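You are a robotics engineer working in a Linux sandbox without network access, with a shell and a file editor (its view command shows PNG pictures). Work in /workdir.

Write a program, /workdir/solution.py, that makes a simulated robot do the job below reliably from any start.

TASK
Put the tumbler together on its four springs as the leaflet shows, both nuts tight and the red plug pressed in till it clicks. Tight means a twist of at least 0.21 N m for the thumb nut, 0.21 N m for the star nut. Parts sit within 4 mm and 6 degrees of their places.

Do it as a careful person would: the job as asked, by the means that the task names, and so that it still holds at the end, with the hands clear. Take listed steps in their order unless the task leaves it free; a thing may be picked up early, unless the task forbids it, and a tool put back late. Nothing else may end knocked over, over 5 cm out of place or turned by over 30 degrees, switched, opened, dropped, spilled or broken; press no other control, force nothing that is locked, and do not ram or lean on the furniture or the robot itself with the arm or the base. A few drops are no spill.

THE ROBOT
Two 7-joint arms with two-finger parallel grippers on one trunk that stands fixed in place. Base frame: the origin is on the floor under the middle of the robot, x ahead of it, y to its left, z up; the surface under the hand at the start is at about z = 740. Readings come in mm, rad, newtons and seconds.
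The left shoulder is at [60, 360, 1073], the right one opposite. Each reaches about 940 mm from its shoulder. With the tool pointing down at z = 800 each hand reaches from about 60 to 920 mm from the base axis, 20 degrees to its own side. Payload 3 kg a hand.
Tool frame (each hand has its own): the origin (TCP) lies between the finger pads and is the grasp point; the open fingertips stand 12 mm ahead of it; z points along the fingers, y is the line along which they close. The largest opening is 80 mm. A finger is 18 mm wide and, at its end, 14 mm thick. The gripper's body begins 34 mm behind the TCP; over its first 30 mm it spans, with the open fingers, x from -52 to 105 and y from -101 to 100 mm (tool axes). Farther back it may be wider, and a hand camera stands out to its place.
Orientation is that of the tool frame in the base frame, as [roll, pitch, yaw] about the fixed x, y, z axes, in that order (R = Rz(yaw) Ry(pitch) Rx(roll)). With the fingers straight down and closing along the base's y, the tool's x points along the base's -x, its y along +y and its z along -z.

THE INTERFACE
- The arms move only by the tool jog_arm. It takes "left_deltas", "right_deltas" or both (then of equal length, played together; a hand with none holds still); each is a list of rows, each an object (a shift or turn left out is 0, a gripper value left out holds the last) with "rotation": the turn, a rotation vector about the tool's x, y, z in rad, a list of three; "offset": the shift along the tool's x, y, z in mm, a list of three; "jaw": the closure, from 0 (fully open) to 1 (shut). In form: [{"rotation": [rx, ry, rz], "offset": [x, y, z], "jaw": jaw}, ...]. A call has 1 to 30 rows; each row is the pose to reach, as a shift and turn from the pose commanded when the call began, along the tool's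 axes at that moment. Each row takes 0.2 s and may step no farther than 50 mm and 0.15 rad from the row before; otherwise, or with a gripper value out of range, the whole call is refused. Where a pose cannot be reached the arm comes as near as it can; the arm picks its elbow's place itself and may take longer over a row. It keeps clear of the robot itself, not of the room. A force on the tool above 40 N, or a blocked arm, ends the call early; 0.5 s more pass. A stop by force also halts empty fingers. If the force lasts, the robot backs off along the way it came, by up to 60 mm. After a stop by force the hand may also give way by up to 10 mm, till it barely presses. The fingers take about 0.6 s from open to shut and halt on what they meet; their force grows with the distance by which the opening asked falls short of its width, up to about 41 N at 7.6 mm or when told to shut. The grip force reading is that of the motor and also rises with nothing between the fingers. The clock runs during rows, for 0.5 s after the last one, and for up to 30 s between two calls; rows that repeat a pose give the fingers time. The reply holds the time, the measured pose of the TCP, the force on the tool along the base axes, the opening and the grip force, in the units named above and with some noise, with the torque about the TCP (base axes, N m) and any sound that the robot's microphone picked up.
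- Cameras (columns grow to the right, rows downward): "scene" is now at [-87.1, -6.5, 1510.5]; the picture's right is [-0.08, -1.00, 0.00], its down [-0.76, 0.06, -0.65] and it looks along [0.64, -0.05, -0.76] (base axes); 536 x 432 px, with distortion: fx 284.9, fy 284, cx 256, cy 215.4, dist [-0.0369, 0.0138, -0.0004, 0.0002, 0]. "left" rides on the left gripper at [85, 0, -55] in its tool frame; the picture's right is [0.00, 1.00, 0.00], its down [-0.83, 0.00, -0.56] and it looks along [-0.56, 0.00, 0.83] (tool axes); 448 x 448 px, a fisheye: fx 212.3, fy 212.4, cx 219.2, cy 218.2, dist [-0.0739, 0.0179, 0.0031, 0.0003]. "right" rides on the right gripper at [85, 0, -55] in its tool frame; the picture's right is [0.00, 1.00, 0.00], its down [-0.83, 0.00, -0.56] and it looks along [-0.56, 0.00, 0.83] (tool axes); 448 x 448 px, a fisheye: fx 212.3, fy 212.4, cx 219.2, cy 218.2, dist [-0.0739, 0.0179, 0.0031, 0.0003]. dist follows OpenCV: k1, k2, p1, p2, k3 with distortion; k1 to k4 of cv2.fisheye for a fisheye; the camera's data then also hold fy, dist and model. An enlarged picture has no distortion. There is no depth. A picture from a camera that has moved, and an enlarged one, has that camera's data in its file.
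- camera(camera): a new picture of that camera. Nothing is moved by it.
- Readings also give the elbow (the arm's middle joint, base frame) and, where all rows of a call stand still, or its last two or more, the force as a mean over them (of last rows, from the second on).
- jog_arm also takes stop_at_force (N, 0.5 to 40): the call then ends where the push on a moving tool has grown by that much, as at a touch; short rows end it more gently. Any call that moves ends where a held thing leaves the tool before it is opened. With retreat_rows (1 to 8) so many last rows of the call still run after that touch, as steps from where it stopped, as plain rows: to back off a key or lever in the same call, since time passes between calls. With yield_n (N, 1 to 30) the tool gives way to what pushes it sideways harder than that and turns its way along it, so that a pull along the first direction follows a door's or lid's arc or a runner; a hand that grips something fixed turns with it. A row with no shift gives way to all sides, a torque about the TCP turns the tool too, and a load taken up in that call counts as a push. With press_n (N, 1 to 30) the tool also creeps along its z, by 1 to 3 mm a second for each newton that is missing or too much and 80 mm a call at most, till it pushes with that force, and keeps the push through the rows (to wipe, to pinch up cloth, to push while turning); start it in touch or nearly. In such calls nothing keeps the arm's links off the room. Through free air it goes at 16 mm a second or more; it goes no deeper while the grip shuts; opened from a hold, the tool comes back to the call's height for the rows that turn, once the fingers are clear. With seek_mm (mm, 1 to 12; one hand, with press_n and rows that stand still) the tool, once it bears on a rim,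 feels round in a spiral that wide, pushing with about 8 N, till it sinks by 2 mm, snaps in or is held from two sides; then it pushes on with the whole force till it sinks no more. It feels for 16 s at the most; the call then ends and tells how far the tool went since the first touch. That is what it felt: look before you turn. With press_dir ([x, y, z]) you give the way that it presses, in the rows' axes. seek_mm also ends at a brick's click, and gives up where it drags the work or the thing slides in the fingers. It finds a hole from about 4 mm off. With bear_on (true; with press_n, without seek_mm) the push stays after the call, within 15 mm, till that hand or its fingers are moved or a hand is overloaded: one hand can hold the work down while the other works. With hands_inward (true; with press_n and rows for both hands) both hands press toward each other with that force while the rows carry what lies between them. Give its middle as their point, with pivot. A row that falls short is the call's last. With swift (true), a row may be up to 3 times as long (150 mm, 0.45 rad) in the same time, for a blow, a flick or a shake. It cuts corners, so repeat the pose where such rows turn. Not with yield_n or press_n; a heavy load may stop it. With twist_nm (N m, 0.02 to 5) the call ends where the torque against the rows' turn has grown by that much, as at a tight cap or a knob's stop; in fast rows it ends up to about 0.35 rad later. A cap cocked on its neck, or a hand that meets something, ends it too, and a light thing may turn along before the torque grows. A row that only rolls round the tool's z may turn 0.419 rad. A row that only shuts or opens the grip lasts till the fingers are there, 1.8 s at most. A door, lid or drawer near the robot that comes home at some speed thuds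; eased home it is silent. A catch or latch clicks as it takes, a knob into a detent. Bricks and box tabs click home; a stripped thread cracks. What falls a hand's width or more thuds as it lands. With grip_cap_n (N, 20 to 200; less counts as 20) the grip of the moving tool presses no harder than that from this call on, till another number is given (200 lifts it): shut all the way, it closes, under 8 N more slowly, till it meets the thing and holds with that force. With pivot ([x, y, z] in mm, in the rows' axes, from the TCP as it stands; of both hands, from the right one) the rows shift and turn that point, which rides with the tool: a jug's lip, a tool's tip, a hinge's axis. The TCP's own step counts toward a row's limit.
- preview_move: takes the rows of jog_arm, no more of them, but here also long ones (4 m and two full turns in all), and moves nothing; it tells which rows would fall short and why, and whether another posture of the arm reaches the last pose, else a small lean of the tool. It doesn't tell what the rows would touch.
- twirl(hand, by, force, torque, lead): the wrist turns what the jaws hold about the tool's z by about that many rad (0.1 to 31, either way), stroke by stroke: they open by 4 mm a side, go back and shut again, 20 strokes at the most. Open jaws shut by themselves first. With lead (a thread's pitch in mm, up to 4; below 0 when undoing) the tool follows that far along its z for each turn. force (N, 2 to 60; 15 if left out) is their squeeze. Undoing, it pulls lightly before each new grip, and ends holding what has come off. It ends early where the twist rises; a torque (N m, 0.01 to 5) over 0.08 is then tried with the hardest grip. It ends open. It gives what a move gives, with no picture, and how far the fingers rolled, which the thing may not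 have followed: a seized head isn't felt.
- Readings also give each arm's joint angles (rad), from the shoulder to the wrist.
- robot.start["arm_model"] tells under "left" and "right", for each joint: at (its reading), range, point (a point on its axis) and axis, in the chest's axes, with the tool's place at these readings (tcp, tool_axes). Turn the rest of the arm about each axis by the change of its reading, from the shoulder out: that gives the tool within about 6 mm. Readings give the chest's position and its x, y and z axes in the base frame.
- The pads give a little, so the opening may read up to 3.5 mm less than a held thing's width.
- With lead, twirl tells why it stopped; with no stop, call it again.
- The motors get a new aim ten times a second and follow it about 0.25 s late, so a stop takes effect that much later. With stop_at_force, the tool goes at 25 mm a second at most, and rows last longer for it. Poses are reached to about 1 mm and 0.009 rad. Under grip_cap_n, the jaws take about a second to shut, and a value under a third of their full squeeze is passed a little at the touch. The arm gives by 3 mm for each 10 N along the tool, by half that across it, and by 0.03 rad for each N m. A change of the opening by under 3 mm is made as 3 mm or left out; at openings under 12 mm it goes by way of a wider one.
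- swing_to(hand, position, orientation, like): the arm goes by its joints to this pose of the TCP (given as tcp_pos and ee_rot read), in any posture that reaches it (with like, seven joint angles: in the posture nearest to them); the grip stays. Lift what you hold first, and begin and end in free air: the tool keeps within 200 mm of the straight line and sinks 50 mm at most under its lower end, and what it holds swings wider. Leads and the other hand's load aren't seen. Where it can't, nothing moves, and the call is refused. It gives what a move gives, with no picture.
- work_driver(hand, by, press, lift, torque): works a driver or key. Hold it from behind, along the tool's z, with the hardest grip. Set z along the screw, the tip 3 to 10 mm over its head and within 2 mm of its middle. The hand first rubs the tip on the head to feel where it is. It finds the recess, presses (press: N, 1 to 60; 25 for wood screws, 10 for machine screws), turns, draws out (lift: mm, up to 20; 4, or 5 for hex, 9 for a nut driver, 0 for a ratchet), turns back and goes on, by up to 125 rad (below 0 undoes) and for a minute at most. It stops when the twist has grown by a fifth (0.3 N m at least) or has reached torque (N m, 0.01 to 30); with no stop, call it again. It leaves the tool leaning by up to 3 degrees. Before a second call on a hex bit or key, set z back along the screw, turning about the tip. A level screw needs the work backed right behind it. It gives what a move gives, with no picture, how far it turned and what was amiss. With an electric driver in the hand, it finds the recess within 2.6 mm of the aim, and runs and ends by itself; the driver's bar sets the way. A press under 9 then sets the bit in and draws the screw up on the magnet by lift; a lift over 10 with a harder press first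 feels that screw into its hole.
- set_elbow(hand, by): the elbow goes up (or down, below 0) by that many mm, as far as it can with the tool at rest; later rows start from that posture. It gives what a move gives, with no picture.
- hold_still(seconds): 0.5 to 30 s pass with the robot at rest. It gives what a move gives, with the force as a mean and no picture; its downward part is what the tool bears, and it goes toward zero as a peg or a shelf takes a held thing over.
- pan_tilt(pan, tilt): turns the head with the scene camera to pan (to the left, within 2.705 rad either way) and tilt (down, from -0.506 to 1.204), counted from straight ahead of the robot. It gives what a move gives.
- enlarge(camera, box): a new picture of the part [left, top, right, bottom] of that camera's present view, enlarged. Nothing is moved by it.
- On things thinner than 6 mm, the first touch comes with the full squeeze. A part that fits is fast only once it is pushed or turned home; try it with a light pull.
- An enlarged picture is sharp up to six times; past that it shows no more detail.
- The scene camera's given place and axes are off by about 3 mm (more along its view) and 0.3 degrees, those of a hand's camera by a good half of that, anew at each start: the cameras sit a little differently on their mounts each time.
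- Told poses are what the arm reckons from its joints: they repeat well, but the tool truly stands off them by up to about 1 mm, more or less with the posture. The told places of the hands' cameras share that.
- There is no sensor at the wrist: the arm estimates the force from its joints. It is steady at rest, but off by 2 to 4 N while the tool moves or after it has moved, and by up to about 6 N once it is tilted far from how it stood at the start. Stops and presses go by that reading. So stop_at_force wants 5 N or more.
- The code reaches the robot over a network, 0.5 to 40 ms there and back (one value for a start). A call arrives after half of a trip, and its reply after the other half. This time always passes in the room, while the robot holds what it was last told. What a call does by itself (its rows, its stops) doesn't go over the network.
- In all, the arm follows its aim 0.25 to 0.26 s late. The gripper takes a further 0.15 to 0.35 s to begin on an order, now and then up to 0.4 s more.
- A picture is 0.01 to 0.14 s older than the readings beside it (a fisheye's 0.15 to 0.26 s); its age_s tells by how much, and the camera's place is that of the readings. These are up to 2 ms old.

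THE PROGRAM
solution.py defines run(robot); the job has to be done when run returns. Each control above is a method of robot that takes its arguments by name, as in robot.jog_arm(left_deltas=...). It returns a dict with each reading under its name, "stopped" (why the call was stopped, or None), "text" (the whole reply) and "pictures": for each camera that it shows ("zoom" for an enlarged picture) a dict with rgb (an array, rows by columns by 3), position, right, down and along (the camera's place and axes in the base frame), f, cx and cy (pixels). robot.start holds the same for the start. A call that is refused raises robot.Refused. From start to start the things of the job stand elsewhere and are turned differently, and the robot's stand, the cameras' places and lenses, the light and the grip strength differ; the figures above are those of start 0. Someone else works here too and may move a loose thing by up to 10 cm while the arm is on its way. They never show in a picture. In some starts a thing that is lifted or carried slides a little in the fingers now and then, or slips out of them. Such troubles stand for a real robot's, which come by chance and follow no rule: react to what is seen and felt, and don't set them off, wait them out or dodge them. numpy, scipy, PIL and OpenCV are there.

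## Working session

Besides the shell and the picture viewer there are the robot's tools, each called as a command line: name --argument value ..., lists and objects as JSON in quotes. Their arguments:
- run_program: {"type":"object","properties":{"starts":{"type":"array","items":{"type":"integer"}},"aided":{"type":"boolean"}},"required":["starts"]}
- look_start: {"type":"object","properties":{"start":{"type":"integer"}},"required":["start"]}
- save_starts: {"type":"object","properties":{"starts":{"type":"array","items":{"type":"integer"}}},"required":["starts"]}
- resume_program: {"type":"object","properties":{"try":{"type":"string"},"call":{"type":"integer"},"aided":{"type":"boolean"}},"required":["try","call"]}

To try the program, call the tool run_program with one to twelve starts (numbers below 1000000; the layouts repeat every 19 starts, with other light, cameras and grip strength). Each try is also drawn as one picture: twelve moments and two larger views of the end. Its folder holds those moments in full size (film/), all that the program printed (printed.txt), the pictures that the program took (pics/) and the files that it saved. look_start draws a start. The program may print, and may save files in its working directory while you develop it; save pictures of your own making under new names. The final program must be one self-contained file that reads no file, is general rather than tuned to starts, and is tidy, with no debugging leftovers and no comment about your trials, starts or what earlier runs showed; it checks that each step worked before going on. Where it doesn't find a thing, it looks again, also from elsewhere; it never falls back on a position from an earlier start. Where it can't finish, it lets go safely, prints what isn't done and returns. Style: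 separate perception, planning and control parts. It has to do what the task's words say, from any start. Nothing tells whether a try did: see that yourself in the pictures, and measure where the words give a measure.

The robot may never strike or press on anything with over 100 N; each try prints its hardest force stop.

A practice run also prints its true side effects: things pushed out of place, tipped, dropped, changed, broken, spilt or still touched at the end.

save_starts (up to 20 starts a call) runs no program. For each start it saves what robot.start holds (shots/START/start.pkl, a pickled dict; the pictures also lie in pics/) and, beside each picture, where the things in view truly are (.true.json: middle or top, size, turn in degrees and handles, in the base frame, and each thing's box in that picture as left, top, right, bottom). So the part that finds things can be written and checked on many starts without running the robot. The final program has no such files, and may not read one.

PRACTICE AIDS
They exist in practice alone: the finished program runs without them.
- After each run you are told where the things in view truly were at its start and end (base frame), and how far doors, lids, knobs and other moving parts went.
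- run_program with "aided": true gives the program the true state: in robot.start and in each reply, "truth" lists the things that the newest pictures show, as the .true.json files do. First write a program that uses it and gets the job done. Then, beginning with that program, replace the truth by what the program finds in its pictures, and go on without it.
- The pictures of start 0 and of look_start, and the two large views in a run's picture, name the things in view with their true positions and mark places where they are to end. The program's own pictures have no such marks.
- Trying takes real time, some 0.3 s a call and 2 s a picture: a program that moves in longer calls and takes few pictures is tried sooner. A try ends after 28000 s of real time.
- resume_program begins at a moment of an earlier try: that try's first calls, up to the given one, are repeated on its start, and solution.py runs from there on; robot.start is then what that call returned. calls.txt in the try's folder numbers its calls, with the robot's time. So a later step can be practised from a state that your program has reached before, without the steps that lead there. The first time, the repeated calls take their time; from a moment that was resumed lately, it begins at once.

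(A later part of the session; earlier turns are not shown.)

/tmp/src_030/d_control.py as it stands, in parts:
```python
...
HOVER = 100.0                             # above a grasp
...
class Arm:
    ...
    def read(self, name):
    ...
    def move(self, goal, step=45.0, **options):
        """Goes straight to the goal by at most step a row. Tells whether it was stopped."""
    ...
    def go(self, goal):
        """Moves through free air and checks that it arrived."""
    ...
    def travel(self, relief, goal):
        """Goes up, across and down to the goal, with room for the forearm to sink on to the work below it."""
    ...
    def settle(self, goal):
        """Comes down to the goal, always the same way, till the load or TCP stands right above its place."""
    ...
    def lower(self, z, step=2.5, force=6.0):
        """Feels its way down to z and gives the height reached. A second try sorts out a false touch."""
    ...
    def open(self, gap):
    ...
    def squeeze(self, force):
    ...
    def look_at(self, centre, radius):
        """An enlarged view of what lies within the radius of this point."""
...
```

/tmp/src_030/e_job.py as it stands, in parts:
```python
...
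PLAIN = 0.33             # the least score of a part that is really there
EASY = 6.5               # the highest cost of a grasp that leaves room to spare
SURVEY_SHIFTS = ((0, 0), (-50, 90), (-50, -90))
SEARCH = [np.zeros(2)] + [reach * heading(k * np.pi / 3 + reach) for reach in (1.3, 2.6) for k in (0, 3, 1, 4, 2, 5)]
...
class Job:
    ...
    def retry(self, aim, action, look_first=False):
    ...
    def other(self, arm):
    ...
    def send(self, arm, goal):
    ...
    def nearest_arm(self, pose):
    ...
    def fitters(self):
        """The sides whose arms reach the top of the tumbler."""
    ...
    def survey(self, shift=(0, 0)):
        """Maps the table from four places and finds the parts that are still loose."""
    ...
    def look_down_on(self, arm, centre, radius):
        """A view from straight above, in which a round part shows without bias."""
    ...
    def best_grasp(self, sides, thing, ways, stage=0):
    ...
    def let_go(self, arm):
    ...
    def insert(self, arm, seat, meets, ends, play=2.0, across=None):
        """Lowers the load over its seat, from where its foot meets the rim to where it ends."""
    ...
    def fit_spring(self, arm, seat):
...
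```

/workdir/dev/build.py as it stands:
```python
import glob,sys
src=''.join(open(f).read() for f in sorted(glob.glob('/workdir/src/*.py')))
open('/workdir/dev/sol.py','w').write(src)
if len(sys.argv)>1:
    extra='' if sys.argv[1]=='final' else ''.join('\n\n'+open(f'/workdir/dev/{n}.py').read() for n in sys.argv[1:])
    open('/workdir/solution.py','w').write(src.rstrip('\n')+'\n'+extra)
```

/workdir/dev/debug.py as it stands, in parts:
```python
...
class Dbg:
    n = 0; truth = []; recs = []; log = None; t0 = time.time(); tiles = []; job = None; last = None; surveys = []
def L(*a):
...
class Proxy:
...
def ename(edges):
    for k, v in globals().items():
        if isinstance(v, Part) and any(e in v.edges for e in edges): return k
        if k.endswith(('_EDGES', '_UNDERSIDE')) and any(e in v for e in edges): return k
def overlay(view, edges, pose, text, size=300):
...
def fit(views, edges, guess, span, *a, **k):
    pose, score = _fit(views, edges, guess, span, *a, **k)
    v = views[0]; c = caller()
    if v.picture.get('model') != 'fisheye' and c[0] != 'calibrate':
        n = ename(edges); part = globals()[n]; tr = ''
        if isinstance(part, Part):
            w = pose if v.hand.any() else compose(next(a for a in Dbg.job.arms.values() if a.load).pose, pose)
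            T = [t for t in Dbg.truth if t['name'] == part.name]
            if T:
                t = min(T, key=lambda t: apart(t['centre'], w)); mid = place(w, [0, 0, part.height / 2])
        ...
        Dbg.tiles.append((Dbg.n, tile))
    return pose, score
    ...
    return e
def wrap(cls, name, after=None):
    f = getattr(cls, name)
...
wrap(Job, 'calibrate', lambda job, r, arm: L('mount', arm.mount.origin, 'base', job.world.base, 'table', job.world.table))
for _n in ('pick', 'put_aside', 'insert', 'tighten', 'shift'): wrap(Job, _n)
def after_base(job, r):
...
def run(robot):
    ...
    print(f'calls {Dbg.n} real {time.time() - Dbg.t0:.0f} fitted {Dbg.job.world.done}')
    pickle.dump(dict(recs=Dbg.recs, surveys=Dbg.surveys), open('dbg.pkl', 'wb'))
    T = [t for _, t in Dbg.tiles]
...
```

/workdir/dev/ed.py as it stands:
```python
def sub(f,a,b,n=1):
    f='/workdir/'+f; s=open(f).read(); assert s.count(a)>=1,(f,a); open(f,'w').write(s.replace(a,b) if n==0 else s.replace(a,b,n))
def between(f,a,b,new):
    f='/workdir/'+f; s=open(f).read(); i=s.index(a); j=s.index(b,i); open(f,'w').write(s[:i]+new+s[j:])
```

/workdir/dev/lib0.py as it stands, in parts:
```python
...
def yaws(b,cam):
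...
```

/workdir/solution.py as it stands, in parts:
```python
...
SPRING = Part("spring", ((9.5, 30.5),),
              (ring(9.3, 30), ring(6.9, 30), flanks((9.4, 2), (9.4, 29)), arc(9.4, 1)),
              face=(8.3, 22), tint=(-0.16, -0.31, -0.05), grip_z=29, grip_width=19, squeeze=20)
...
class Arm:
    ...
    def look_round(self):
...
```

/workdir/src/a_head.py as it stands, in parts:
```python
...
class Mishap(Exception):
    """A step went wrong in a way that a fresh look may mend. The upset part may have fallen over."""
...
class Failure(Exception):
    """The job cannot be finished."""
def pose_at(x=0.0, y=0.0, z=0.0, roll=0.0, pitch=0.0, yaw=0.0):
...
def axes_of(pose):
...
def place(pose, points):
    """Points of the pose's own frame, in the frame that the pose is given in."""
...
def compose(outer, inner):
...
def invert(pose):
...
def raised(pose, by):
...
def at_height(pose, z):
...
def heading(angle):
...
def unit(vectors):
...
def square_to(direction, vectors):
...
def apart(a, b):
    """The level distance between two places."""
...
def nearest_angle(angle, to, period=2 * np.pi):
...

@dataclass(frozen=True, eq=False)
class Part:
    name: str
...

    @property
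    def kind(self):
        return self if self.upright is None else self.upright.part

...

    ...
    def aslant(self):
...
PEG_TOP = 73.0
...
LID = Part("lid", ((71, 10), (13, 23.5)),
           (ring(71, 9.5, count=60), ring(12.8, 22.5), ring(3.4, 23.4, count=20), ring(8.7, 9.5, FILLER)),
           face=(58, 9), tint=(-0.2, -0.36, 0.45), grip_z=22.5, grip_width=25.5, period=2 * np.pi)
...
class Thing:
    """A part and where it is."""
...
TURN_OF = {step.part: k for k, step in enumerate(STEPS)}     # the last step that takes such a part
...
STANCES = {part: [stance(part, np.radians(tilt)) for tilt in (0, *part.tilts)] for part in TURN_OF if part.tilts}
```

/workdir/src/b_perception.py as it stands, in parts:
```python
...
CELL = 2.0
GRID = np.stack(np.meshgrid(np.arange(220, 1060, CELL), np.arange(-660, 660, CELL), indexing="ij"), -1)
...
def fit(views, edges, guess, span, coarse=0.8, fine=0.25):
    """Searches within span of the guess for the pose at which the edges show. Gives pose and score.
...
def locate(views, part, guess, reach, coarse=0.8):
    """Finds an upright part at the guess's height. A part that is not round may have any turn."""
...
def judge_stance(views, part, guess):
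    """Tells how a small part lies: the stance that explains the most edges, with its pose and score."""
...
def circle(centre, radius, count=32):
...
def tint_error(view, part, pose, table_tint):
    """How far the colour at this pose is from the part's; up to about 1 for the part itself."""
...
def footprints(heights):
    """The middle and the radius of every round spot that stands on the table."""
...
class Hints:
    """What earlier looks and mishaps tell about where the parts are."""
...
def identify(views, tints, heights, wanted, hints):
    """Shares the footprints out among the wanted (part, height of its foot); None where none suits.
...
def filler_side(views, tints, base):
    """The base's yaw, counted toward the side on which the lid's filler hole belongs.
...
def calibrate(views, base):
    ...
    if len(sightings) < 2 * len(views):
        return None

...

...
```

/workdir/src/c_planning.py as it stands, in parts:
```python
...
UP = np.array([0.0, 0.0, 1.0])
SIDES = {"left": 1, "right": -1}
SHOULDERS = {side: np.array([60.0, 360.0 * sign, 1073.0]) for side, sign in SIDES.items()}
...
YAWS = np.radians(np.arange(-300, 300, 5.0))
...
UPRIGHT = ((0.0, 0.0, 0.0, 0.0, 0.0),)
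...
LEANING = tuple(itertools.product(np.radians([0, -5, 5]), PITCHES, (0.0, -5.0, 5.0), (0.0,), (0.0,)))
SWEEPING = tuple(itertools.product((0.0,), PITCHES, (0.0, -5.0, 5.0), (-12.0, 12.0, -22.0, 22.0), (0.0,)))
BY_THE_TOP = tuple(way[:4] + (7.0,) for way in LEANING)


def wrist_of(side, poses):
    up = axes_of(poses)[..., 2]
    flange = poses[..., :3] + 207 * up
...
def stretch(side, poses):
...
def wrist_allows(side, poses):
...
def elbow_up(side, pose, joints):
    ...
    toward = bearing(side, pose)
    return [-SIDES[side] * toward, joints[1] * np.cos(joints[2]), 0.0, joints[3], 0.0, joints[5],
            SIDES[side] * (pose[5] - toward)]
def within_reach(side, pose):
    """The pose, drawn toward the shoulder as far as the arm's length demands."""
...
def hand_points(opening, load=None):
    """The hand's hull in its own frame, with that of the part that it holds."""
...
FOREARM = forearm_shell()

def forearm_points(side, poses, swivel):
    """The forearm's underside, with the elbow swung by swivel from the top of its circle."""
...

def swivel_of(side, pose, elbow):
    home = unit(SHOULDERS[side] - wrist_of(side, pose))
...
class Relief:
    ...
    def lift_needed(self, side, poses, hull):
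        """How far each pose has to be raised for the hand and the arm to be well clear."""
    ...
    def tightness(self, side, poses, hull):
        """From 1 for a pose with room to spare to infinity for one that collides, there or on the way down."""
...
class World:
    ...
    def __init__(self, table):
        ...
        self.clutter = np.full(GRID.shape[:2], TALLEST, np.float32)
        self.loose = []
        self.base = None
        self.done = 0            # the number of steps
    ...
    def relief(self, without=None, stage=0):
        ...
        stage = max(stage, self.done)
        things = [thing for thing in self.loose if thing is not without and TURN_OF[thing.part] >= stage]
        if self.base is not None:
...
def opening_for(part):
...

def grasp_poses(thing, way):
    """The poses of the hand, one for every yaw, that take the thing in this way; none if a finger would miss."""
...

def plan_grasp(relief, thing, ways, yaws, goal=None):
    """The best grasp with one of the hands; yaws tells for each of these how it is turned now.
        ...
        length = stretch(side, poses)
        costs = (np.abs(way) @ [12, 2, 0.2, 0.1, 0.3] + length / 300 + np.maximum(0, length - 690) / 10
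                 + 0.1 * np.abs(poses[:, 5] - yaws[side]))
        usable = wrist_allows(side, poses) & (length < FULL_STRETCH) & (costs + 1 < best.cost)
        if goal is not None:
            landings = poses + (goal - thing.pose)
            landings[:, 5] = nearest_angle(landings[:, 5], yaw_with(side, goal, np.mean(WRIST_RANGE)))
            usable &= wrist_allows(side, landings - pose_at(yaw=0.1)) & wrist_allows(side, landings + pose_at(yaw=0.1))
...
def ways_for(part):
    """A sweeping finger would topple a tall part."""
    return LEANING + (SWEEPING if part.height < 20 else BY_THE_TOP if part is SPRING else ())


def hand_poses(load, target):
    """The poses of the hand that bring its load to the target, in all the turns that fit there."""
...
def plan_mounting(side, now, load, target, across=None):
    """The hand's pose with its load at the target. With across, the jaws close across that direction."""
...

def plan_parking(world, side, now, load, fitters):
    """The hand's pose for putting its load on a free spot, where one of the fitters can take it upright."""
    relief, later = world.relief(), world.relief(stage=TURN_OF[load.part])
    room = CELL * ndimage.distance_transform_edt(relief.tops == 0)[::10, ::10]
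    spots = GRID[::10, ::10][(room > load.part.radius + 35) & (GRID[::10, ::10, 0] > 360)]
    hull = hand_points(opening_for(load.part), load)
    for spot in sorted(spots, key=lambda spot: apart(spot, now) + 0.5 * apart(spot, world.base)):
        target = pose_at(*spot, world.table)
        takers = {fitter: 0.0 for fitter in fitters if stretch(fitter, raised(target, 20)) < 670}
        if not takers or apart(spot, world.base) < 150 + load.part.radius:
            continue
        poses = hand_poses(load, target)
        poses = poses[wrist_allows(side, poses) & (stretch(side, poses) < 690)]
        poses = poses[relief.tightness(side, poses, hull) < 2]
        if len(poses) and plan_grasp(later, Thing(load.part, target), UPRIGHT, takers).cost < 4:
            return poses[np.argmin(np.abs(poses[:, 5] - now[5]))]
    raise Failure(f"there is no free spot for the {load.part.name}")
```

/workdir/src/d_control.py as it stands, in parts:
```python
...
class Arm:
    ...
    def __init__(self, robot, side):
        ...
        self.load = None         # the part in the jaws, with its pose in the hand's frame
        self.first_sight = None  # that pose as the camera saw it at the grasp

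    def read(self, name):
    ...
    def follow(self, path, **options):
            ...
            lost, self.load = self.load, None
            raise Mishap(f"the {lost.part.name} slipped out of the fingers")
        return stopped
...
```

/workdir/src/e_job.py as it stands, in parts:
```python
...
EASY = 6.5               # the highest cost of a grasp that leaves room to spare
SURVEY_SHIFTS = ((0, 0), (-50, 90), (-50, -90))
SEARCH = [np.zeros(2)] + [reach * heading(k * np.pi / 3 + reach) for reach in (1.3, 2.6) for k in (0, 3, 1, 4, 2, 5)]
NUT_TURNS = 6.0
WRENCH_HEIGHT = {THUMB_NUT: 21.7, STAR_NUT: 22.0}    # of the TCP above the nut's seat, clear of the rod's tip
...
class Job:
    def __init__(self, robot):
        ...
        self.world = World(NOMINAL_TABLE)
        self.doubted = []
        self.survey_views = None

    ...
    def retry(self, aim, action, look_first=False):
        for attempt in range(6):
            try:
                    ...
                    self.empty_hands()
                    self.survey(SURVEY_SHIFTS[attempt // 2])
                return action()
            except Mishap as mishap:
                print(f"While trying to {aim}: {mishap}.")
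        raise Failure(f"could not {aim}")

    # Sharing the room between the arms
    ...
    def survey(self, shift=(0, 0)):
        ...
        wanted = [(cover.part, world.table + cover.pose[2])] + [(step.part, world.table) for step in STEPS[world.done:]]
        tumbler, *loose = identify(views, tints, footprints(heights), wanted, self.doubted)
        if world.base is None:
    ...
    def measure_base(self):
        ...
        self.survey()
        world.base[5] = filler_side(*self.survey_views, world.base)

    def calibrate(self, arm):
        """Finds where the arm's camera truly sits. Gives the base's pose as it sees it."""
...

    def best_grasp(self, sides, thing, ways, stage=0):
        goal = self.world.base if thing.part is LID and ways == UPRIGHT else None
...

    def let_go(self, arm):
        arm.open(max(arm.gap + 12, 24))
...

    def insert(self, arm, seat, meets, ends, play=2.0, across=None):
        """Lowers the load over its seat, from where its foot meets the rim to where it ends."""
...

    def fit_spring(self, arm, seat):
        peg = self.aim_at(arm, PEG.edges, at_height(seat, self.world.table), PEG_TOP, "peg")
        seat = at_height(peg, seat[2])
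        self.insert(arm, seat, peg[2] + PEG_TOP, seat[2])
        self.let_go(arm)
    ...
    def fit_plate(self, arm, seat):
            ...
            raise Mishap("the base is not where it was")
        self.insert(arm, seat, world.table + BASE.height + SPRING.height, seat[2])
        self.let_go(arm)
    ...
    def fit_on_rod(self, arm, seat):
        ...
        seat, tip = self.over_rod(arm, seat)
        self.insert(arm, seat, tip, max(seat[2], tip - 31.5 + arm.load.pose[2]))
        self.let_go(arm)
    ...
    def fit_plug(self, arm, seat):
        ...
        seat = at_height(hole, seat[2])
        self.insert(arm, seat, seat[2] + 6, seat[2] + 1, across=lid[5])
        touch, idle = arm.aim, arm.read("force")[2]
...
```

```bash
cd /workdir; python - <<'EOF'
import sys; sys.path.insert(0,'dev')
from ed import *
A,B,C,D,E=('src/'+n for n in ('a_head.py','b_perception.py','c_planning.py','d_control.py','e_job.py'))
# ---- planning
sub(C,'''BY_THE_TOP = tuple(way[:4] + (7.0,) for way in LEANING)
''','''BY_THE_TOP = tuple(way[:4] + (7.0,) for way in LEANING)
STEEPEST = np.radians([-28, 48])     # the pitches at which the hand can still work on the table
RIGHTING = tuple((0.0, pitch, 0.0, 0.0, 0.0) for pitch in np.linspace(*STEEPEST, 20))
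TOPPLE = np.radians(19)              # a part that is put down with less lean settles on its foot
''')
between(C,"def forearm_points(","def swivel_of(",'''def forearm_line(side, wrist, swivel):
    """The forearm's direction toward the elbow, with the elbow swung by swivel from the top of its circle."""
    home, length = unit(SHOULDERS[side] - wrist), np.linalg.norm(SHOULDERS[side] - wrist, axis=-1, keepdims=True)
    rise = unit(square_to(home, UP))
    slope = np.arccos(np.minimum((393 ** 2 + length ** 2 - 327 ** 2) / (2 * 393 * length), 1)) + 0.21
    return home * np.cos(slope) + (rise * np.cos(swivel) + np.cross(home, rise) * np.sin(swivel)) * np.sin(slope)


def wrist_bend(side, poses):
    """How far the hand is bent against the forearm. Below 0 the wrist has to flip over."""
    wrist = wrist_of(side, poses)
    outward = unit(square_to(forearm_line(side, wrist, 0.0), wrist - SHOULDERS[side]))
    return np.sum(axes_of(poses)[..., 2] * outward, -1)


def forearm_points(side, poses, swivel):
    up = axes_of(poses)[..., 2]
    wrist = wrist_of(side, poses)
    for _ in range(2):
        along = forearm_line(side, wrist, swivel)
        back = unit(square_to(up, along))
        back *= np.sign(np.sum(back * (SHOULDERS[side] - wrist), -1, keepdims=True))
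        wrist = poses[:, :3] + 207 * up + 88 * back
    across = SIDES[side] * np.cross(up, back)
    down = unit(np.cross(along, across))
    return wrist[:, None] + FOREARM @ np.stack([along, across, down * -np.sign(down[:, 2:])], 1)


''')
sub(C,"        self.loose = []\n","        self.hints = Hints()\n        self.loose = []\n")
sub(C,"TURN_OF[thing.part] >= stage","TURN_OF[thing.part.kind] >= stage")
sub(C,'''@dataclass
class Grasp:''','''def plan_side_views(relief, side, now, target, hull):
    """Two poses above the target, a quarter turn apart, from which the camera sees it aslant."""
    poses = np.array([within_reach(side, pose_at(*target[:2], target[2] + 90, yaw=yaw)) for yaw in YAWS[::2]])
    poses[:, 2] += relief.lift_needed(side, poses, hull)
    costs = np.where(wrist_allows(side, poses), poses[:, 2] / 25 + 0.4 * np.abs(poses[:, 5] - now[5]), np.inf)
    first = np.argmin(costs[:-9] + costs[9:])
    return poses[[first, first + 9]]


@dataclass
class Grasp:''')
between(C,"def grasp_poses(","def plan_grasp(",'''def fingertip_depth(part, roll, pitch):
    return 12 * np.cos(pitch) + 9 * abs(np.sin(pitch)) + (opening_for(part) / 2 + 10) * abs(np.sin(roll)) + 1.2


def grasp_poses(thing, way):
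    """The poses of the hand, one for every yaw, that take the thing in this way; none if a finger would miss.

    A part that lies aslant is taken across its axis and toward its top.
    """
    part, (roll, pitch, ahead, aside, above) = thing.part, way
    z = max(part.grip_z + above, fingertip_depth(part, roll, pitch))
    bite = z - 12 / np.cos(pitch) + ahead * np.tan(pitch) + part.grip_width / 2 * abs(np.sin(roll))
    centre = place(thing.pose, [5 * np.sin(part.tilt), 0, 0])[:2]
    return np.array([pose_at(*(centre + ahead * heading(yaw) + (aside + rim) * heading(yaw + np.pi / 2)),
                             thing.pose[2] + z, roll, pitch, yaw)
                     for yaw in (thing.pose[5] + np.pi * np.arange(-2, 3) if part.aslant else YAWS)
                     for rim in {part.grip_aside, -part.grip_aside} if bite < part.wall - 2.5]).reshape(-1, 6)


def righting_pitch(part, pitch, turn):
    """The pitch at which the hand stands a part up that it took with this pitch and turn, and the lean that is left."""
    needed = pitch - part.tilt * np.sign(np.cos(turn))
    return np.clip(needed, *STEEPEST), np.abs(needed - np.clip(needed, *STEEPEST))


def stood_up(load, hand):
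    """A load that was taken lying aslant, as the upright part that is put down; unchanged if it would fall back."""
    part, turn = load.part.kind, np.pi * np.round(load.pose[5] / np.pi)
    pitch, lean = righting_pitch(load.part, hand[4], turn)
    if lean > TOPPLE:
        return load
    foot, table = place(load.pose, load.part.upright.pose[:3]), pose_at(pitch=-pitch)
    up = axes_of(table)[:, 2]
    table[:3] = foot - up * max(part.profile[0][0] * np.sin(lean), fingertip_depth(part, 0.0, pitch) + foot @ up)
    return Thing(part, table)


''')
sub(C,'''        costs = (np.abs(way) @ [12, 2, 0.2, 0.1, 0.3] + length / 300 + np.maximum(0, length - 690) / 10
                 + 0.1 * np.abs(poses[:, 5] - yaws[side]))
''','''        costs = (np.abs(way) @ [12, 2, 0.2, 0.1, 0.3] + length / 300 + np.maximum(0, length - 690) / 10
                 + 0.1 * np.abs(poses[:, 5] - yaws[side]) + 30 * np.maximum(0, -wrist_bend(side, poses)))
        if thing.part.aslant:
            lean = righting_pitch(thing.part, way[1], poses[:, 5] - thing.pose[5])[1]
            costs += np.where(lean > TOPPLE, 8, 4 * lean - 2 * abs(way[1]))
''')
sub(C,'''    """A sweeping finger would topple a tall part."""
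''','''    """A sweeping finger would topple a tall part."""
    if part.aslant:
        return RIGHTING
''')
between(C,"def plan_parking(","raise Failure(f\"there is no free",'''def plan_parking(world, side, now, load, fitters):
    """The hand's pose for putting its load on a free spot, where one of the fitters can take it as it should."""
    part = load.part
    relief, later = world.relief(), world.relief(stage=TURN_OF[part.kind])
    room = CELL * ndimage.distance_transform_edt(relief.tops == 0)[::10, ::10]
    spots = GRID[::10, ::10][(room > part.radius + 35) & (GRID[::10, ::10, 0] > 360)]
    hull, ways = hand_points(opening_for(part), load), RIGHTING if part.aslant else UPRIGHT
    for spot in sorted(spots, key=lambda spot: apart(spot, now) + 0.5 * apart(spot, world.base)):
        target = pose_at(*spot, world.table)
        takers = {fitter: 0.0 for fitter in fitters if stretch(fitter, raised(target, 20)) < 670}
        if not takers or apart(spot, world.base) < 150 + part.radius:
            continue
        poses = hand_poses(load, target)
        poses = poses[wrist_allows(side, poses) & (stretch(side, poses) < 690) & (wrist_bend(side, poses) > 0)]
        poses = sorted(poses[relief.tightness(side, poses, hull) < 2], key=lambda pose: abs(pose[5] - now[5]))
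        for pose in poses[::3] if part.aslant else poses[:1]:
            if plan_grasp(later, Thing(part, compose(pose, load.pose)), ways, takers).cost < 4.5:
                return pose
    ''')
between(C,"raise Failure(f\"there is no free","\n","return None")
s=open(C).read().rstrip('\n')+'\n\n\n'; open(C,'w').write(s)
# ---- control
sub(D,"        self.first_sight = None  # that pose as the camera saw it at the grasp\n","        self.taken_at = None     # the hand's pose when it took its load\n")
sub(D,'''slipped out of the fingers")''','''slipped out of the fingers", lost.part.kind)''')
sub(C,"joints[3], 0.0, joints[5],","joints[3], 0.0, abs(joints[5]),")
# ---- job
sub(E,"SURVEY_SHIFTS = ((0, 0), (-50, 90), (-50, -90))","SURVEY_SHIFTS = ((0, 0), (0, 0), (0, 0), (-50, 90), (0, 0), (-50, -90), (0, 0), (-30, 0))    # one for each attempt")
between(E,"SEARCH = ","NUT_TURNS","SEARCH = [np.zeros(2)] + [1.7 * heading(k * np.pi / 3) for k in (0, 3, 1, 4, 2, 5)]\n")
sub(E,"        self.doubted = []\n","")
sub(E,'''        for attempt in range(6):''','''        for attempt, shift in enumerate(SURVEY_SHIFTS):''')
sub(E,"self.survey(SURVEY_SHIFTS[attempt // 2])","self.survey(shift)")
sub(E,'''                print(f"While trying to {aim}: {mishap}.")
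''','''                print(f"While trying to {aim}: {mishap}.")
                self.world.hints.upset |= {mishap.upset} & STANCES.keys()
''')
sub(E,"identify(views, tints, footprints(heights), wanted, self.doubted)","identify(views, tints, heights, wanted, world.hints)")
sub(E,'''        world.base[5] = filler_side(*self.survey_views, world.base)
''','''        world.base[5] = filler_side(*self.survey_views, world.base)
        world.hints.fixtures = world.clutter > 0
''')
between(E,"    def best_grasp(","    def let_go(",'''    def best_grasp(self, sides, thing, upright=False, stage=0):
        return plan_grasp(self.world.relief(thing, stage), thing, UPRIGHT if upright else ways_for(thing.part),
                          {side: self.arms[side].aim[5] for side in sides},
                          self.world.base if thing.part is LID and upright else None)

    def clear_the_way(self):
        """Moves those loose parts that the next step would put out of the hands' reach."""
        for thing in list(self.world.loose):
            def cost(stage):
                return self.best_grasp(SIDES, thing, stage=stage).cost

            turn, done = TURN_OF[thing.part.kind], self.world.done
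            if done < turn and cost(turn) > EASY and min(cost(turn), cost(done + 1)) > cost(done) + 1:
                self.inspect(thing)
                self.shift(thing)

    def shift(self, thing):
        """Takes a part in whatever way there is room for, rights it if it can, and puts it on a free spot."""
        side = self.best_grasp(SIDES, thing).side
        if side is None:
            raise Mishap(f"no hand can get at the {thing.part.name}")
        arm = self.arms[side]
        self.pick(arm, thing)
        if thing.part.aslant:
            arm.load = stood_up(arm.load, arm.taken_at)
        elif thing.part.tilt and np.abs(arm.taken_at[3:5]).max() < 0.2:
            arm = self.hand_over(arm)
        return self.put_aside(arm)

    def hand_over(self, giver):
        """Turns a part over: the other hand takes it from the opposite side, its jaws across the giver's."""
        world, taker, sign, part = self.world, self.other(giver), SIDES[giver.side], giver.load.part.kind
        take = pose_at(520, 0, world.table + 360, pitch=np.radians(-75), yaw=sign * np.pi / 2)
        load = Thing(part, pose_at(z=-part.grip_z))
        crossed = pose_at(*place(take, [0, 0, giver.load.part.height - part.grip_z]), roll=-sign * np.radians(105))
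        give = compose(crossed, invert(pose_at(*giver.load.pose[:5])))
        taker.open(opening_for(part))
        self.send(giver, give)
        taker.travel(world.relief(), compose(take, pose_at(z=HOVER)))
        taker.go(compose(take, pose_at(z=25)))
        try:
            if not taker.move(take, 4, stop_at_force=10):
                taker.squeeze(part.squeeze)
            if not taker.holds(part):
                taker.open(opening_for(part))
                raise Mishap(f"the other hand cannot take the {part.name} over", part)
            giver.open(opening_for(part))
            taker.load, taker.taken_at = load, None
        finally:
            for arm, pose in ((giver, give), (taker, take)):
                arm.go(compose(pose, pose_at(z=HOVER)))
        return taker

    def fetch(self, part):
        """Takes the part upright with an arm that can fit it, and gives that arm."""
        things = [thing for thing in self.world.loose if thing.part.kind is part]
        if not things:
            raise Mishap(f"the {part.name} is not to be seen", part)
        thing = min(things, key=lambda thing: self.best_grasp(SIDES, thing).cost)
        for _ in range(5):
            self.inspect(thing)
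            grasp = self.best_grasp(self.fitters(), thing, upright=True)
            if thing.part is part and grasp.cost < EASY:
                self.pick(self.arms[grasp.side], thing, upright=True)
                return self.arms[grasp.side]
            thing = self.shift(thing)
        raise Mishap(f"the {part.name} cannot be taken upright", part)

    def inspect(self, thing, arm=None):
        """Measures a loose part's pose, unless that hand has just done so. An upset part is seen from the sides too."""
        world, part = self.world, thing.part.kind
        arm = arm or self.arms[self.best_grasp(SIDES, thing).side or self.nearest_arm(thing.pose).side]
        if arm.inspected == (thing, arm.aim.tobytes()):
            return
        centre, radius = raised(thing.pose, thing.part.bulk[0][1]), thing.part.radius + 20
        views, model, pose = [self.look_down_on(arm, centre, radius)], part, thing.pose
        if part in world.hints.upset:
            for side_view in plan_side_views(world.relief(), arm.side, arm.aim, centre, arm.hull):
                self.send(arm, side_view)
                views.append(arm.look_at(centre, radius))
            model, pose, score = judge_stance(views, part, pose)
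        if not model.tilt:
            model, (pose, score) = part, locate(views[:1], part, pose, 12)
        if score < (PLAIN - 0.05 if model.tilt else PLAIN) or tint_error(views[0], model, pose, arm.table_tint) > 2:
            world.hints.doubted.append(thing)
            raise Mishap(f"the {part.name} is not where it was seen", part)
        if model.aslant:
            pose[5] = nearest_angle(pose[5], 0.0, model.period)
        thing.part, thing.pose, arm.inspected = model, pose, (thing, arm.aim.tobytes())

    def pick(self, arm, thing, upright=False):
        self.inspect(thing, arm)
        part, grasp = thing.part, self.best_grasp([arm.side], thing, upright)
        if grasp.side is None or upright and part.tilt:
            raise Mishap(f"the {arm.side} hand cannot get at the {part.name}")
        arm.open(grasp.opening)
        self.send(arm, raised(grasp.pose, HOVER))
        view = arm.look_at(raised(thing.pose, part.bulk[0][1]), part.radius + 18)
        again, score = fit([view], part.edges, thing.pose, pose_at(10, 10), coarse=0.8 + part.radius / 80)
        if score < PLAIN - 0.1 or apart(again, thing.pose) > 5:
            self.world.hints.doubted.append(thing)
            raise Mishap(f"the {part.name} has been moved", part.kind)
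        if arm.lower(grasp.pose[2] + 14, step=5, force=8) < grasp.pose[2] + 17:
            arm.settle(raised(grasp.pose, 4))
            arm.lower(grasp.pose[2], force=8)
        blocked = arm.pose[2] > grasp.pose[2] + 2.5
        if not blocked:
            arm.squeeze(part.squeeze)
        if blocked or not arm.holds(part):
            arm.open(grasp.opening)
            arm.go(raised(grasp.pose, HOVER))
            raise Mishap(f"the fingers missed the {part.name}", part.kind)
        self.world.loose.remove(thing)
        arm.load, arm.taken_at = Thing(part, compose(invert(arm.pose), thing.pose)), arm.aim
        arm.load.pose[1] = part.grip_aside * np.sign(arm.load.pose[1]) + part.grip_z * -np.sin(arm.pose[3])
        arm.go(raised(arm.aim, 25))

    def put_aside(self, arm):
        """Puts the load on a free spot or, if there is none, back where it was."""
        load = arm.load
        goal = plan_parking(self.world, arm.side, arm.aim, load, self.fitters())
        if goal is None:
            goal = plan_return(self.world, arm.side, load, arm.taken_at)
        self.send(arm, raised(goal, 25))
        arm.lower(goal[2] - 1)
        thing = Thing(load.part, pose_at(*place(arm.pose, load.pose[:3])[:2], self.world.table,
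                                         yaw=arm.pose[5] + load.pose[5]))
        self.let_go(arm)
        self.world.loose.append(thing)
        return thing

''')
sub(D,'''    @property
    def hull(self):''','''    def holds(self, part):
        return -4.5 < self.gap - part.grip_width < 2.5

    @property
    def hull(self):''')
between(E,"    def insert(","    def fit_spring(",'''    def insert(self, arm, seat, meets, ends, play, across=None):
        """Lowers the load over its seat, from where its foot meets the rim to where it ends.

        A load that has slid in the fingers touches early, by less than play.
        """
        hand = plan_mounting(arm.side, arm.aim, arm.load, seat, across)
        above_foot = hand[2] - seat[2]
        for shift in SEARCH:
            self.send(arm, at_height(hand + pose_at(*shift), meets + above_foot + 30))
            arm.settle(at_height(hand + pose_at(*shift), meets + above_foot + 7))
            if arm.lower(ends + above_foot - 1) < ends + above_foot + play:
                return
            arm.go(at_height(arm.aim, meets + above_foot + 30))
        raise Mishap(f"the {arm.load.part.name} does not go on")

''')
sub(E,"peg[2] + PEG_TOP, seat[2])","peg[2] + PEG_TOP, seat[2], play=6.5)")
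sub(E,"SPRING.height, seat[2])","SPRING.height, seat[2], play=4.5)")
sub(E,"tip - 31.5 + arm.load.pose[2]))","tip - 31.5 + arm.load.pose[2]), play=6)")
sub(E,"seat[2] + 1, across=lid[5])","seat[2] + 1, play=4.2, across=lid[5])")
EOF
grep -n "fit_nut" -A4 src/e_job.py | tail -6; grep -h -A14 ">> insert" runs/029_start50/log.txt | grep -E "insert|lower" | cut -c1-150 | head -40
```

```text
--
384:    def fit_nut(self, arm, seat):
385-        seat, tip = self.over_rod(arm, seat)
386-        nut = arm.load.part
387-        self.insert(arm, seat, tip, seat[2] + 4, play=5)
388-        arm.open(nut.grip_width + 10)
#195 >> insert right    real 770
#197 FIT SPRING sight_load<check_load<insert [ -0.37  -0.1  -30.45   0.    -0.06  -3.14] d [-1.69  0.    1.48  0.    0.06  0.  ] s=0.49 err [-0.4  -0.
#198   . send<insert<fit_spring r t=364 [631.8, -80.9, 872.7] [ 3.13 -0.    0.04] q [ 0.12  0.55  0.36 -2.55] F [-2.0, -0.2, -1.2] Tz 0.17 gap 18.3 
#199   . send<insert<fit_spring r t=365 [631.8, -80.9, 871.7] [ 3.13 -0.    0.05] q [ 0.12  0.55  0.36 -2.56] F [-1.7, -0.6, -1.4] Tz 0.08 gap 18.3 
#200   . settle<insert<fit_spring r t=366 [630.0, -82.6, 855.4] [ 3.13 -0.    0.05] q [ 0.12  0.58  0.35 -2.55] F [-0.4, 0.1, -0.5] Tz 0.02 gap 18.3 
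#201   . settle<insert<fit_spring r t=367 [631.5, -81.0, 844.9] [ 3.13 -0.    0.05] q [ 0.13  0.6   0.35 -2.54] F [0.8, 1.3, -0.2] Tz 0.0 gap 18.3 
#202   . settle<insert<fit_spring r t=367 [629.7, -82.4, 854.7] [ 3.13 -0.    0.05] q [ 0.12  0.58  0.35 -2.54] F [1.7, 1.6, -1.9] Tz 0.06 gap 18.3 
#203   . settle<insert<fit_spring r t=368 [631.5, -79.7, 845.7] [ 3.13 -0.    0.05] q [ 0.13  0.6   0.35 -2.54] F [1.0, 1.3, -0.1] Tz 0.13 gap 18.3 
#204   . settle<insert<fit_spring r t=369 [629.1, -82.7, 855.3] [ 3.13 -0.    0.05] q [ 0.12  0.57  0.36 -2.54] F [0.1, 0.1, -0.1] Tz 0.12 gap 18.3 
#205   . settle<insert<fit_spring r t=370 [631.2, -80.3, 845.3] [ 3.13 -0.    0.05] q [ 0.13  0.6   0.35 -2.54] F [-0.4, 0.6, 0.0] Tz 0.18 gap 18.3 
#206   . lower<insert<fit_spring r t=373 [631.4, -79.7, 829.7] [ 3.13 -0.    0.05] q [ 0.13  0.63  0.34 -2.52] F [-2.6, 0.7, 0.6] Tz 0.13 gap 18.3 sto
#237 >> insert left    real 886
#239 FIT SPRING sight_load<check_load<insert [  1.34  -0.13 -33.54   0.     0.06   1.31] d [ 1.21  0.   -1.04  0.    0.01  0.  ] s=0.44 err [ 2.2   0.
#240   . send<insert<fit_spring l t=425 [679.9, -95.5, 879.1] [3.14 0.   2.09] q [ 0.62  0.93  0.02 -0.41] F [0.5, -1.3, -0.8] Tz 0.06 gap 19.2 
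#241   . send<insert<fit_spring l t=426 [637.6, -20.4, 878.6] [3.13 0.01 2.05] q [ 0.59  0.65 -0.01 -0.51] F [0.8, -0.4, -0.3] Tz 0.18 gap 19.2 
#242   . send<insert<fit_spring l t=427 [637.6, -20.4, 874.7] [3.13 0.01 2.05] q [ 0.59  0.66 -0.01 -0.51] F [0.5, -0.2, 0.2] Tz 0.22 gap 19.2 
#243   . settle<insert<fit_spring l t=427 [635.7, -22.6, 859.3] [3.13 0.01 2.05] q [ 0.59  0.68 -0.01 -0.5 ] F [0.4, -1.1, 1.4] Tz 0.09 gap 19.2 
#244   . settle<insert<fit_spring l t=428 [637.5, -20.8, 848.7] [3.13 0.01 2.05] q [ 0.59  0.7  -0.01 -0.51] F [0.1, -1.0, 1.2] Tz 0.07 gap 19.2 
#245   . settle<insert<fit_spring l t=429 [637.1, -21.6, 858.8] [3.13 0.01 2.05] q [ 0.59  0.69 -0.   -0.5 ] F [0.3, -0.9, 1.0] Tz 0.04 gap 19.2 
#246   . settle<insert<fit_spring l t=430 [639.1, -19.7, 848.7] [3.13 0.01 2.05] q [ 0.58  0.7  -0.   -0.51] F [0.2, -1.3, 1.3] Tz 0.35 gap 19.2 
#247   . lower<insert<fit_spring l t=433 [638.9, -19.7, 831.1] [3.13 0.01 2.05] q [ 0.58  0.74 -0.   -0.51] F [0.5, -0.1, 1.3] Tz 0.16 gap 19.2 
#274 >> insert left    real 965
#276 FIT SPRING sight_load<check_load<insert [  3.41  -0.05 -34.04   0.     0.03   0.53] d [ 0.25  0.   -0.62  0.   -0.08  0.  ] s=0.44 err [ 4.58 -1.
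#277   . send<insert<fit_spring l t=472 [579.3, -12.6, 877.8] [3.14 0.01 2.66] q [ 0.7   0.51 -0.08  0.11] F [1.2, -2.1, 0.3] Tz 0.11 gap 19.5 
#278   . send<insert<fit_spring l t=473 [578.9, -12.5, 874.3] [3.14 0.01 2.66] q [ 0.72  0.52 -0.11  0.1 ] F [0.7, -2.7, 0.9] Tz 0.1 gap 19.5 
#279   . settle<insert<fit_spring l t=474 [577.1, -14.8, 858.1] [3.14 0.01 2.66] q [ 0.72  0.55 -0.1   0.1 ] F [0.6, -1.9, 1.8] Tz 0.24 gap 19.5 
#280   . settle<insert<fit_spring l t=475 [579.0, -12.4, 848.4] [3.14 0.01 2.66] q [ 0.72  0.57 -0.1   0.09] F [0.1, -2.5, 1.7] Tz -0.06 gap 19.5 
#281   . settle<insert<fit_spring l t=475 [577.5, -14.6, 858.0] [3.14 0.01 2.66] q [ 0.72  0.55 -0.1   0.1 ] F [0.6, -1.8, 0.6] Tz 0.14 gap 19.5 
#282   . settle<insert<fit_spring l t=476 [579.7, -12.3, 848.0] [3.14 0.01 2.66] q [ 0.72  0.57 -0.1   0.09] F [-0.1, -1.3, 0.7] Tz 0.25 gap 19.5 
#283   . settle<insert<fit_spring l t=477 [578.2, -13.7, 857.9] [3.14 0.01 2.66] q [ 0.72  0.55 -0.1   0.1 ] F [0.7, -1.2, 0.5] Tz 0.04 gap 19.5 
#284   . settle<insert<fit_spring l t=478 [580.4, -12.4, 848.4] [3.14 0.01 2.66] q [ 0.71  0.57 -0.1   0.09] F [-0.3, -2.4, 0.6] Tz -0.04 gap 19.5 
#285   . lower<insert<fit_spring l t=481 [580.7, -12.5, 830.5] [3.14 0.01 2.66] q [ 0.71  0.6  -0.09  0.09] F [0.4, -1.6, 0.3] Tz -0.02 gap 19.5 
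#317 >> insert right    real 1058
#319 FIT SPRING sight_load<check_load<insert [  0.73  -0.1  -31.28   0.    -0.04  -2.79] d [ 1.93  0.   -1.25  0.   -0.05  0.  ] s=0.46 err [-1.41  0.
#320   . send<insert<fit_spring r t=531 [572.2, -73.1, 873.5] [ 3.14  0.   -0.3 ] q [-0.11  0.49  0.64 -2.03] F [0.4, -0.9, 0.0] Tz -0.01 gap 19.2 
#321   . send<insert<fit_spring r t=532 [572.3, -72.6, 872.5] [ 3.14 -0.   -0.3 ] q [-0.11  0.49  0.64 -2.03] F [0.5, -0.3, -0.3] Tz 0.05 gap 19.2 
#322   . settle<insert<fit_spring r t=532 [570.7, -74.0, 856.1] [ 3.14 -0.   -0.3 ] q [-0.1   0.52  0.61 -2.01] F [1.1, -1.9, -0.4] Tz 0.18 gap 19.2 
#323   . settle<insert<fit_spring r t=533 [572.0, -72.4, 846.0] [ 3.14 -0.   -0.3 ] q [-0.08  0.55  0.6  -2.  ] F [-0.4, -1.8, 0.4] Tz 0.2 gap 19.2 
#324   . lower<insert<fit_spring r t=536 [572.7, -72.6, 829.5] [ 3.14 -0.   -0.3 ] q [-0.06  0.58  0.57 -1.98] F [0.6, -2.5, 2.3] Tz 0.13 gap 19.2 
#372 >> insert left    real 1163
```

```bash
cd /workdir; python - <<'EOF'
import sys; sys.path.insert(0,'dev')
from ed import *
A,B,C,D,E=('src/'+n for n in ('a_head.py','b_perception.py','c_planning.py','d_control.py','e_job.py'))
sub(E,'''        if goal is None:
            goal = plan_return(self.world, arm.side, load, arm.taken_at)
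''','''        goal = arm.taken_at if goal is None else goal
        if goal is None:
            raise Failure(f"there is no free spot for the {load.part.name}")
''')
sub('dev/debug.py',"""        if k.endswith(('_EDGES'""","""        if k == 'STANCES':
            for L_ in v.values():
                for m in L_:
                    if edges is m.edges: return f'{m.name[:5]}@{np.degrees(m.tilt):.0f}'
        if k.endswith(('_EDGES'""")
sub('dev/debug.py',"part = globals()[n]","part = globals().get(n)")
sub('dev/debug.py',"('pick', 'put_aside', 'insert', 'tighten', 'shift')","('pick', 'put_aside', 'insert', 'tighten', 'shift', 'hand_over')")
sub('dev/debug.py',"def wrap(cls","""_judge = judge_stance
def judge_stance(views, part, guess):
    m, pose, score = _judge(views, part, guess)
    T = [t for t in Dbg.truth if t['name'] == part.name]; t = min(T, key=lambda t: apart(t['centre'], pose)) if T else {}
    L('STANCE', part.name, f'{np.degrees(m.tilt):.0f}', pose, f's={score:.2f}', 'true', t.get('tilt'), t.get('centre'))
    Dbg.stances.append(dict(truth=t, name=part.name, guess=guess, views=[(x.picture, x.hand, x.mount.origin, x.mount.axes) for x in views]))
    for v in views: Dbg.tiles.append((-1, overlay(v, m.edges, pose, f'{Dbg.n} {part.name[:5]}@{np.degrees(m.tilt):.0f} {score:.2f}')))
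    return m, pose, score
def wrap(cls""")
sub('dev/debug.py',"last = None; surveys = []","last = None; surveys = []; stances = []")
sub('dev/debug.py',"c[0] != 'calibrate'","c[0] != 'calibrate' and 'judge_stance' not in c")
sub('dev/debug.py',"surveys=Dbg.surveys), open","surveys=Dbg.surveys, stances=Dbg.stances), open")
EOF
python dev/build.py; python /tmp/t11.py; for s in 50 51 53 58 56; do grep -h -E "lower<insert<fit_(nut|plug|plate)|>> pick.*(nut|plug|plate)" runs/029_start$s/log.txt | awk '/lower</{print $3,$6,$7,$8}' | tr '\n' ';'; grep -m1 "mount" runs/029_start$s/log.txt | sed 's/.*table//'; done
```

```text
39 1 15 s rubbe(896,-277) 13.7>13.7
40 2 14 s sprin(856,79) 12.6>12.6 | thumb(831,-69) 5.2>7.0
41 3 14 s thumb(838,24) 10.8>inf
42 4 14 s 
43 5 14 s 
44 6 13 s 
45 7 13 s 
46 8 14 s 
47 9 14 s 
48 10 15 s thumb(799,-49) 6.7>inf | star (798,-102) 5.2>inf
49 11 14 s 
50 12 14 s 
51 13 14 s 
52 14 14 s 
53 15 14 s 
54 16 15 s rubbe(753,-95) 4.2>9.0
55 17 15 s rubbe(770,-46) 5.6>12.8
56 18 14 s 
57 0 14 s 
lower<insert<fit_plate [605.6, -46.3, 922.7];lower<insert<fit_nut [604.9, -46.9, 905.5];lower<insert<fit_nut [604.9, -46.9, 905.5];lower<insert<fit_nut [605.5, -45.9, 948.2];lower<insert<fit_nut [605.6, -45.9, 948.2];lower<insert<fit_plug [598.4, -85.5, 913.8]; 740.7
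lower<insert<fit_plate [590.3, 25.0, 922.4];lower<insert<fit_nut [588.5, 24.2, 905.1];lower<insert<fit_nut [588.9, 23.8, 905.0];lower<insert<fit_nut [589.2, 25.1, 947.1];lower<insert<fit_nut [589.7, 25.1, 947.1];lower<insert<fit_plug [589.3, -15.0, 914.9]; 740.4
lower<insert<fit_plate [580.0, -130.0, 922.7];lower<insert<fit_nut [582.1, -129.7, 905.2];lower<insert<fit_nut [582.0, -129.8, 905.1];lower<insert<fit_nut [579.9, -130.6, 947.6];lower<insert<fit_nut [579.9, -130.6, 947.6];lower<insert<fit_plug [580.3, -170.8, 914.8]; 740.3
lower<insert<fit_plate [630.6, -15.6, 920.6];lower<insert<fit_nut [629.6, -14.1, 904.7];lower<insert<fit_nut [629.6, -14.1, 904.7];lower<insert<fit_nut [630.6, -16.0, 947.5];lower<insert<fit_nut [630.5, -16.0, 947.5];lower<insert<fit_plug [670.0, -12.7, 915.3]; 740.5
lower<insert<fit_plate [652.3, 112.8, 920.9];lower<insert<fit_nut [652.4, 112.8, 904.5];lower<insert<fit_nut [652.4, 112.9, 904.5];lower<insert<fit_nut [654.1, 112.0, 947.2];lower<insert<fit_plug [617.8, 128.7, 915.8]; 740.2
```

```bash
cd /workdir; python - <<'EOF'
import sys; sys.path.insert(0,'dev')
from ed import *
E='src/e_job.py'
sub(E,"seat[2] + 4, play=5)","seat[2] + 4, play=min(10, tip - seat[2] - 5.3))")
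sub(E,"seat[2], play=4.5)","seat[2], play=6)")
EOF
cat > dev/p4.py <<'EOF'
COUNT = 3
def run(robot):
    Dbg.log = open('log.txt', 'w'); Dbg.t0 = time.time()
    rng = np.random.default_rng(int(robot.start['left_tcp_pos'][0] * 10))
    robot = Proxy(robot); job = Job(robot)
    try:
        job.retry("find the base", job.measure_base, look_first=True)
        w = job.world; kinds = list(STANCES); kinds = [kinds[k] for k in rng.permutation(6)][:COUNT]
        if SPRING not in kinds: kinds[-1] = SPRING
        for part in kinds:
            state = {}
            def drop():
                thing = min([t for t in w.loose if t.part is part], key=lambda t: job.best_grasp(SIDES, t).cost)
                arm = job.arms[job.best_grasp(SIDES, thing).side]; job.pick(arm, thing); load = arm.load
                goal = plan_parking(w, arm.side, arm.aim, load, job.fitters()); job.send(arm, raised(goal, rng.uniform(90, 160)))
                p = arm.aim.copy(); p[4] = rng.uniform(0.9, 1.4); arm.move(p)
                state['at'] = place(arm.pose, load.pose[:3]); arm.open(arm.gap + 20); robot.hold_still(seconds=3.0)
                arm.go(pose_at(*arm.aim[:2], max(arm.aim[2], 1020), yaw=arm.aim[5])); arm.look_round()
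                state['known'] = [t.pose for t in w.loose if t.part is part]
                T = [t for t in Dbg.truth if t['name'] == part.name and all(apart(t['centre'], k) > 8 for k in state['known'])]
                state['t'] = min(T, key=lambda t: apart(t['centre'], state['at'])) if T else None
            job.retry('drop', drop); t = state['t']
            if t is None: print(part.name, 'gone'); continue
            if t['tilt'] < 10: print(part.name, 'upright'); w.loose.append(Thing(part, pose_at(*t['centre'][:2], w.table))); continue
            w.hints.upset.add(part); n0 = Dbg.n; seq = []
            def right():
                T = [x for x in w.loose if x.part.kind is part and all(apart(x.pose, k) > 8 for k in state['known'])]
                if not T: raise Mishap('not seen', part)
                thing = T[0]
                for _ in range(4):
                    job.inspect(thing); seq.append(round(np.degrees(thing.part.tilt)))
                    if thing.part is part: return
                    thing = job.shift(thing)
                raise Mishap('stays fallen')
            try: job.retry('right', right, look_first=True)
            finally: print(part.name, t['tilt'], t['centre'], seq, 'now', [x['tilt'] for x in Dbg.truth if x['name'] == part.name], 'calls', Dbg.n - n0)
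    except Exception: print(traceback.format_exc()[-500:]); L(traceback.format_exc())
    print(f'calls {Dbg.n} real {time.time() - Dbg.t0:.0f}')
    dump()
EOF
python - <<'EOF'
import sys; sys.path.insert(0,'/workdir/dev')
from ed import *
sub('dev/debug.py',"    pickle.dump(dict(recs","    dump()\ndef dump():\n    pickle.dump(dict(recs")
EOF
python dev/build.py debug p4; python -c "import ast;ast.parse(open('solution.py').read())"; python -m pyflakes solution.py 2>/dev/null | head
```

```text
(no output)
```

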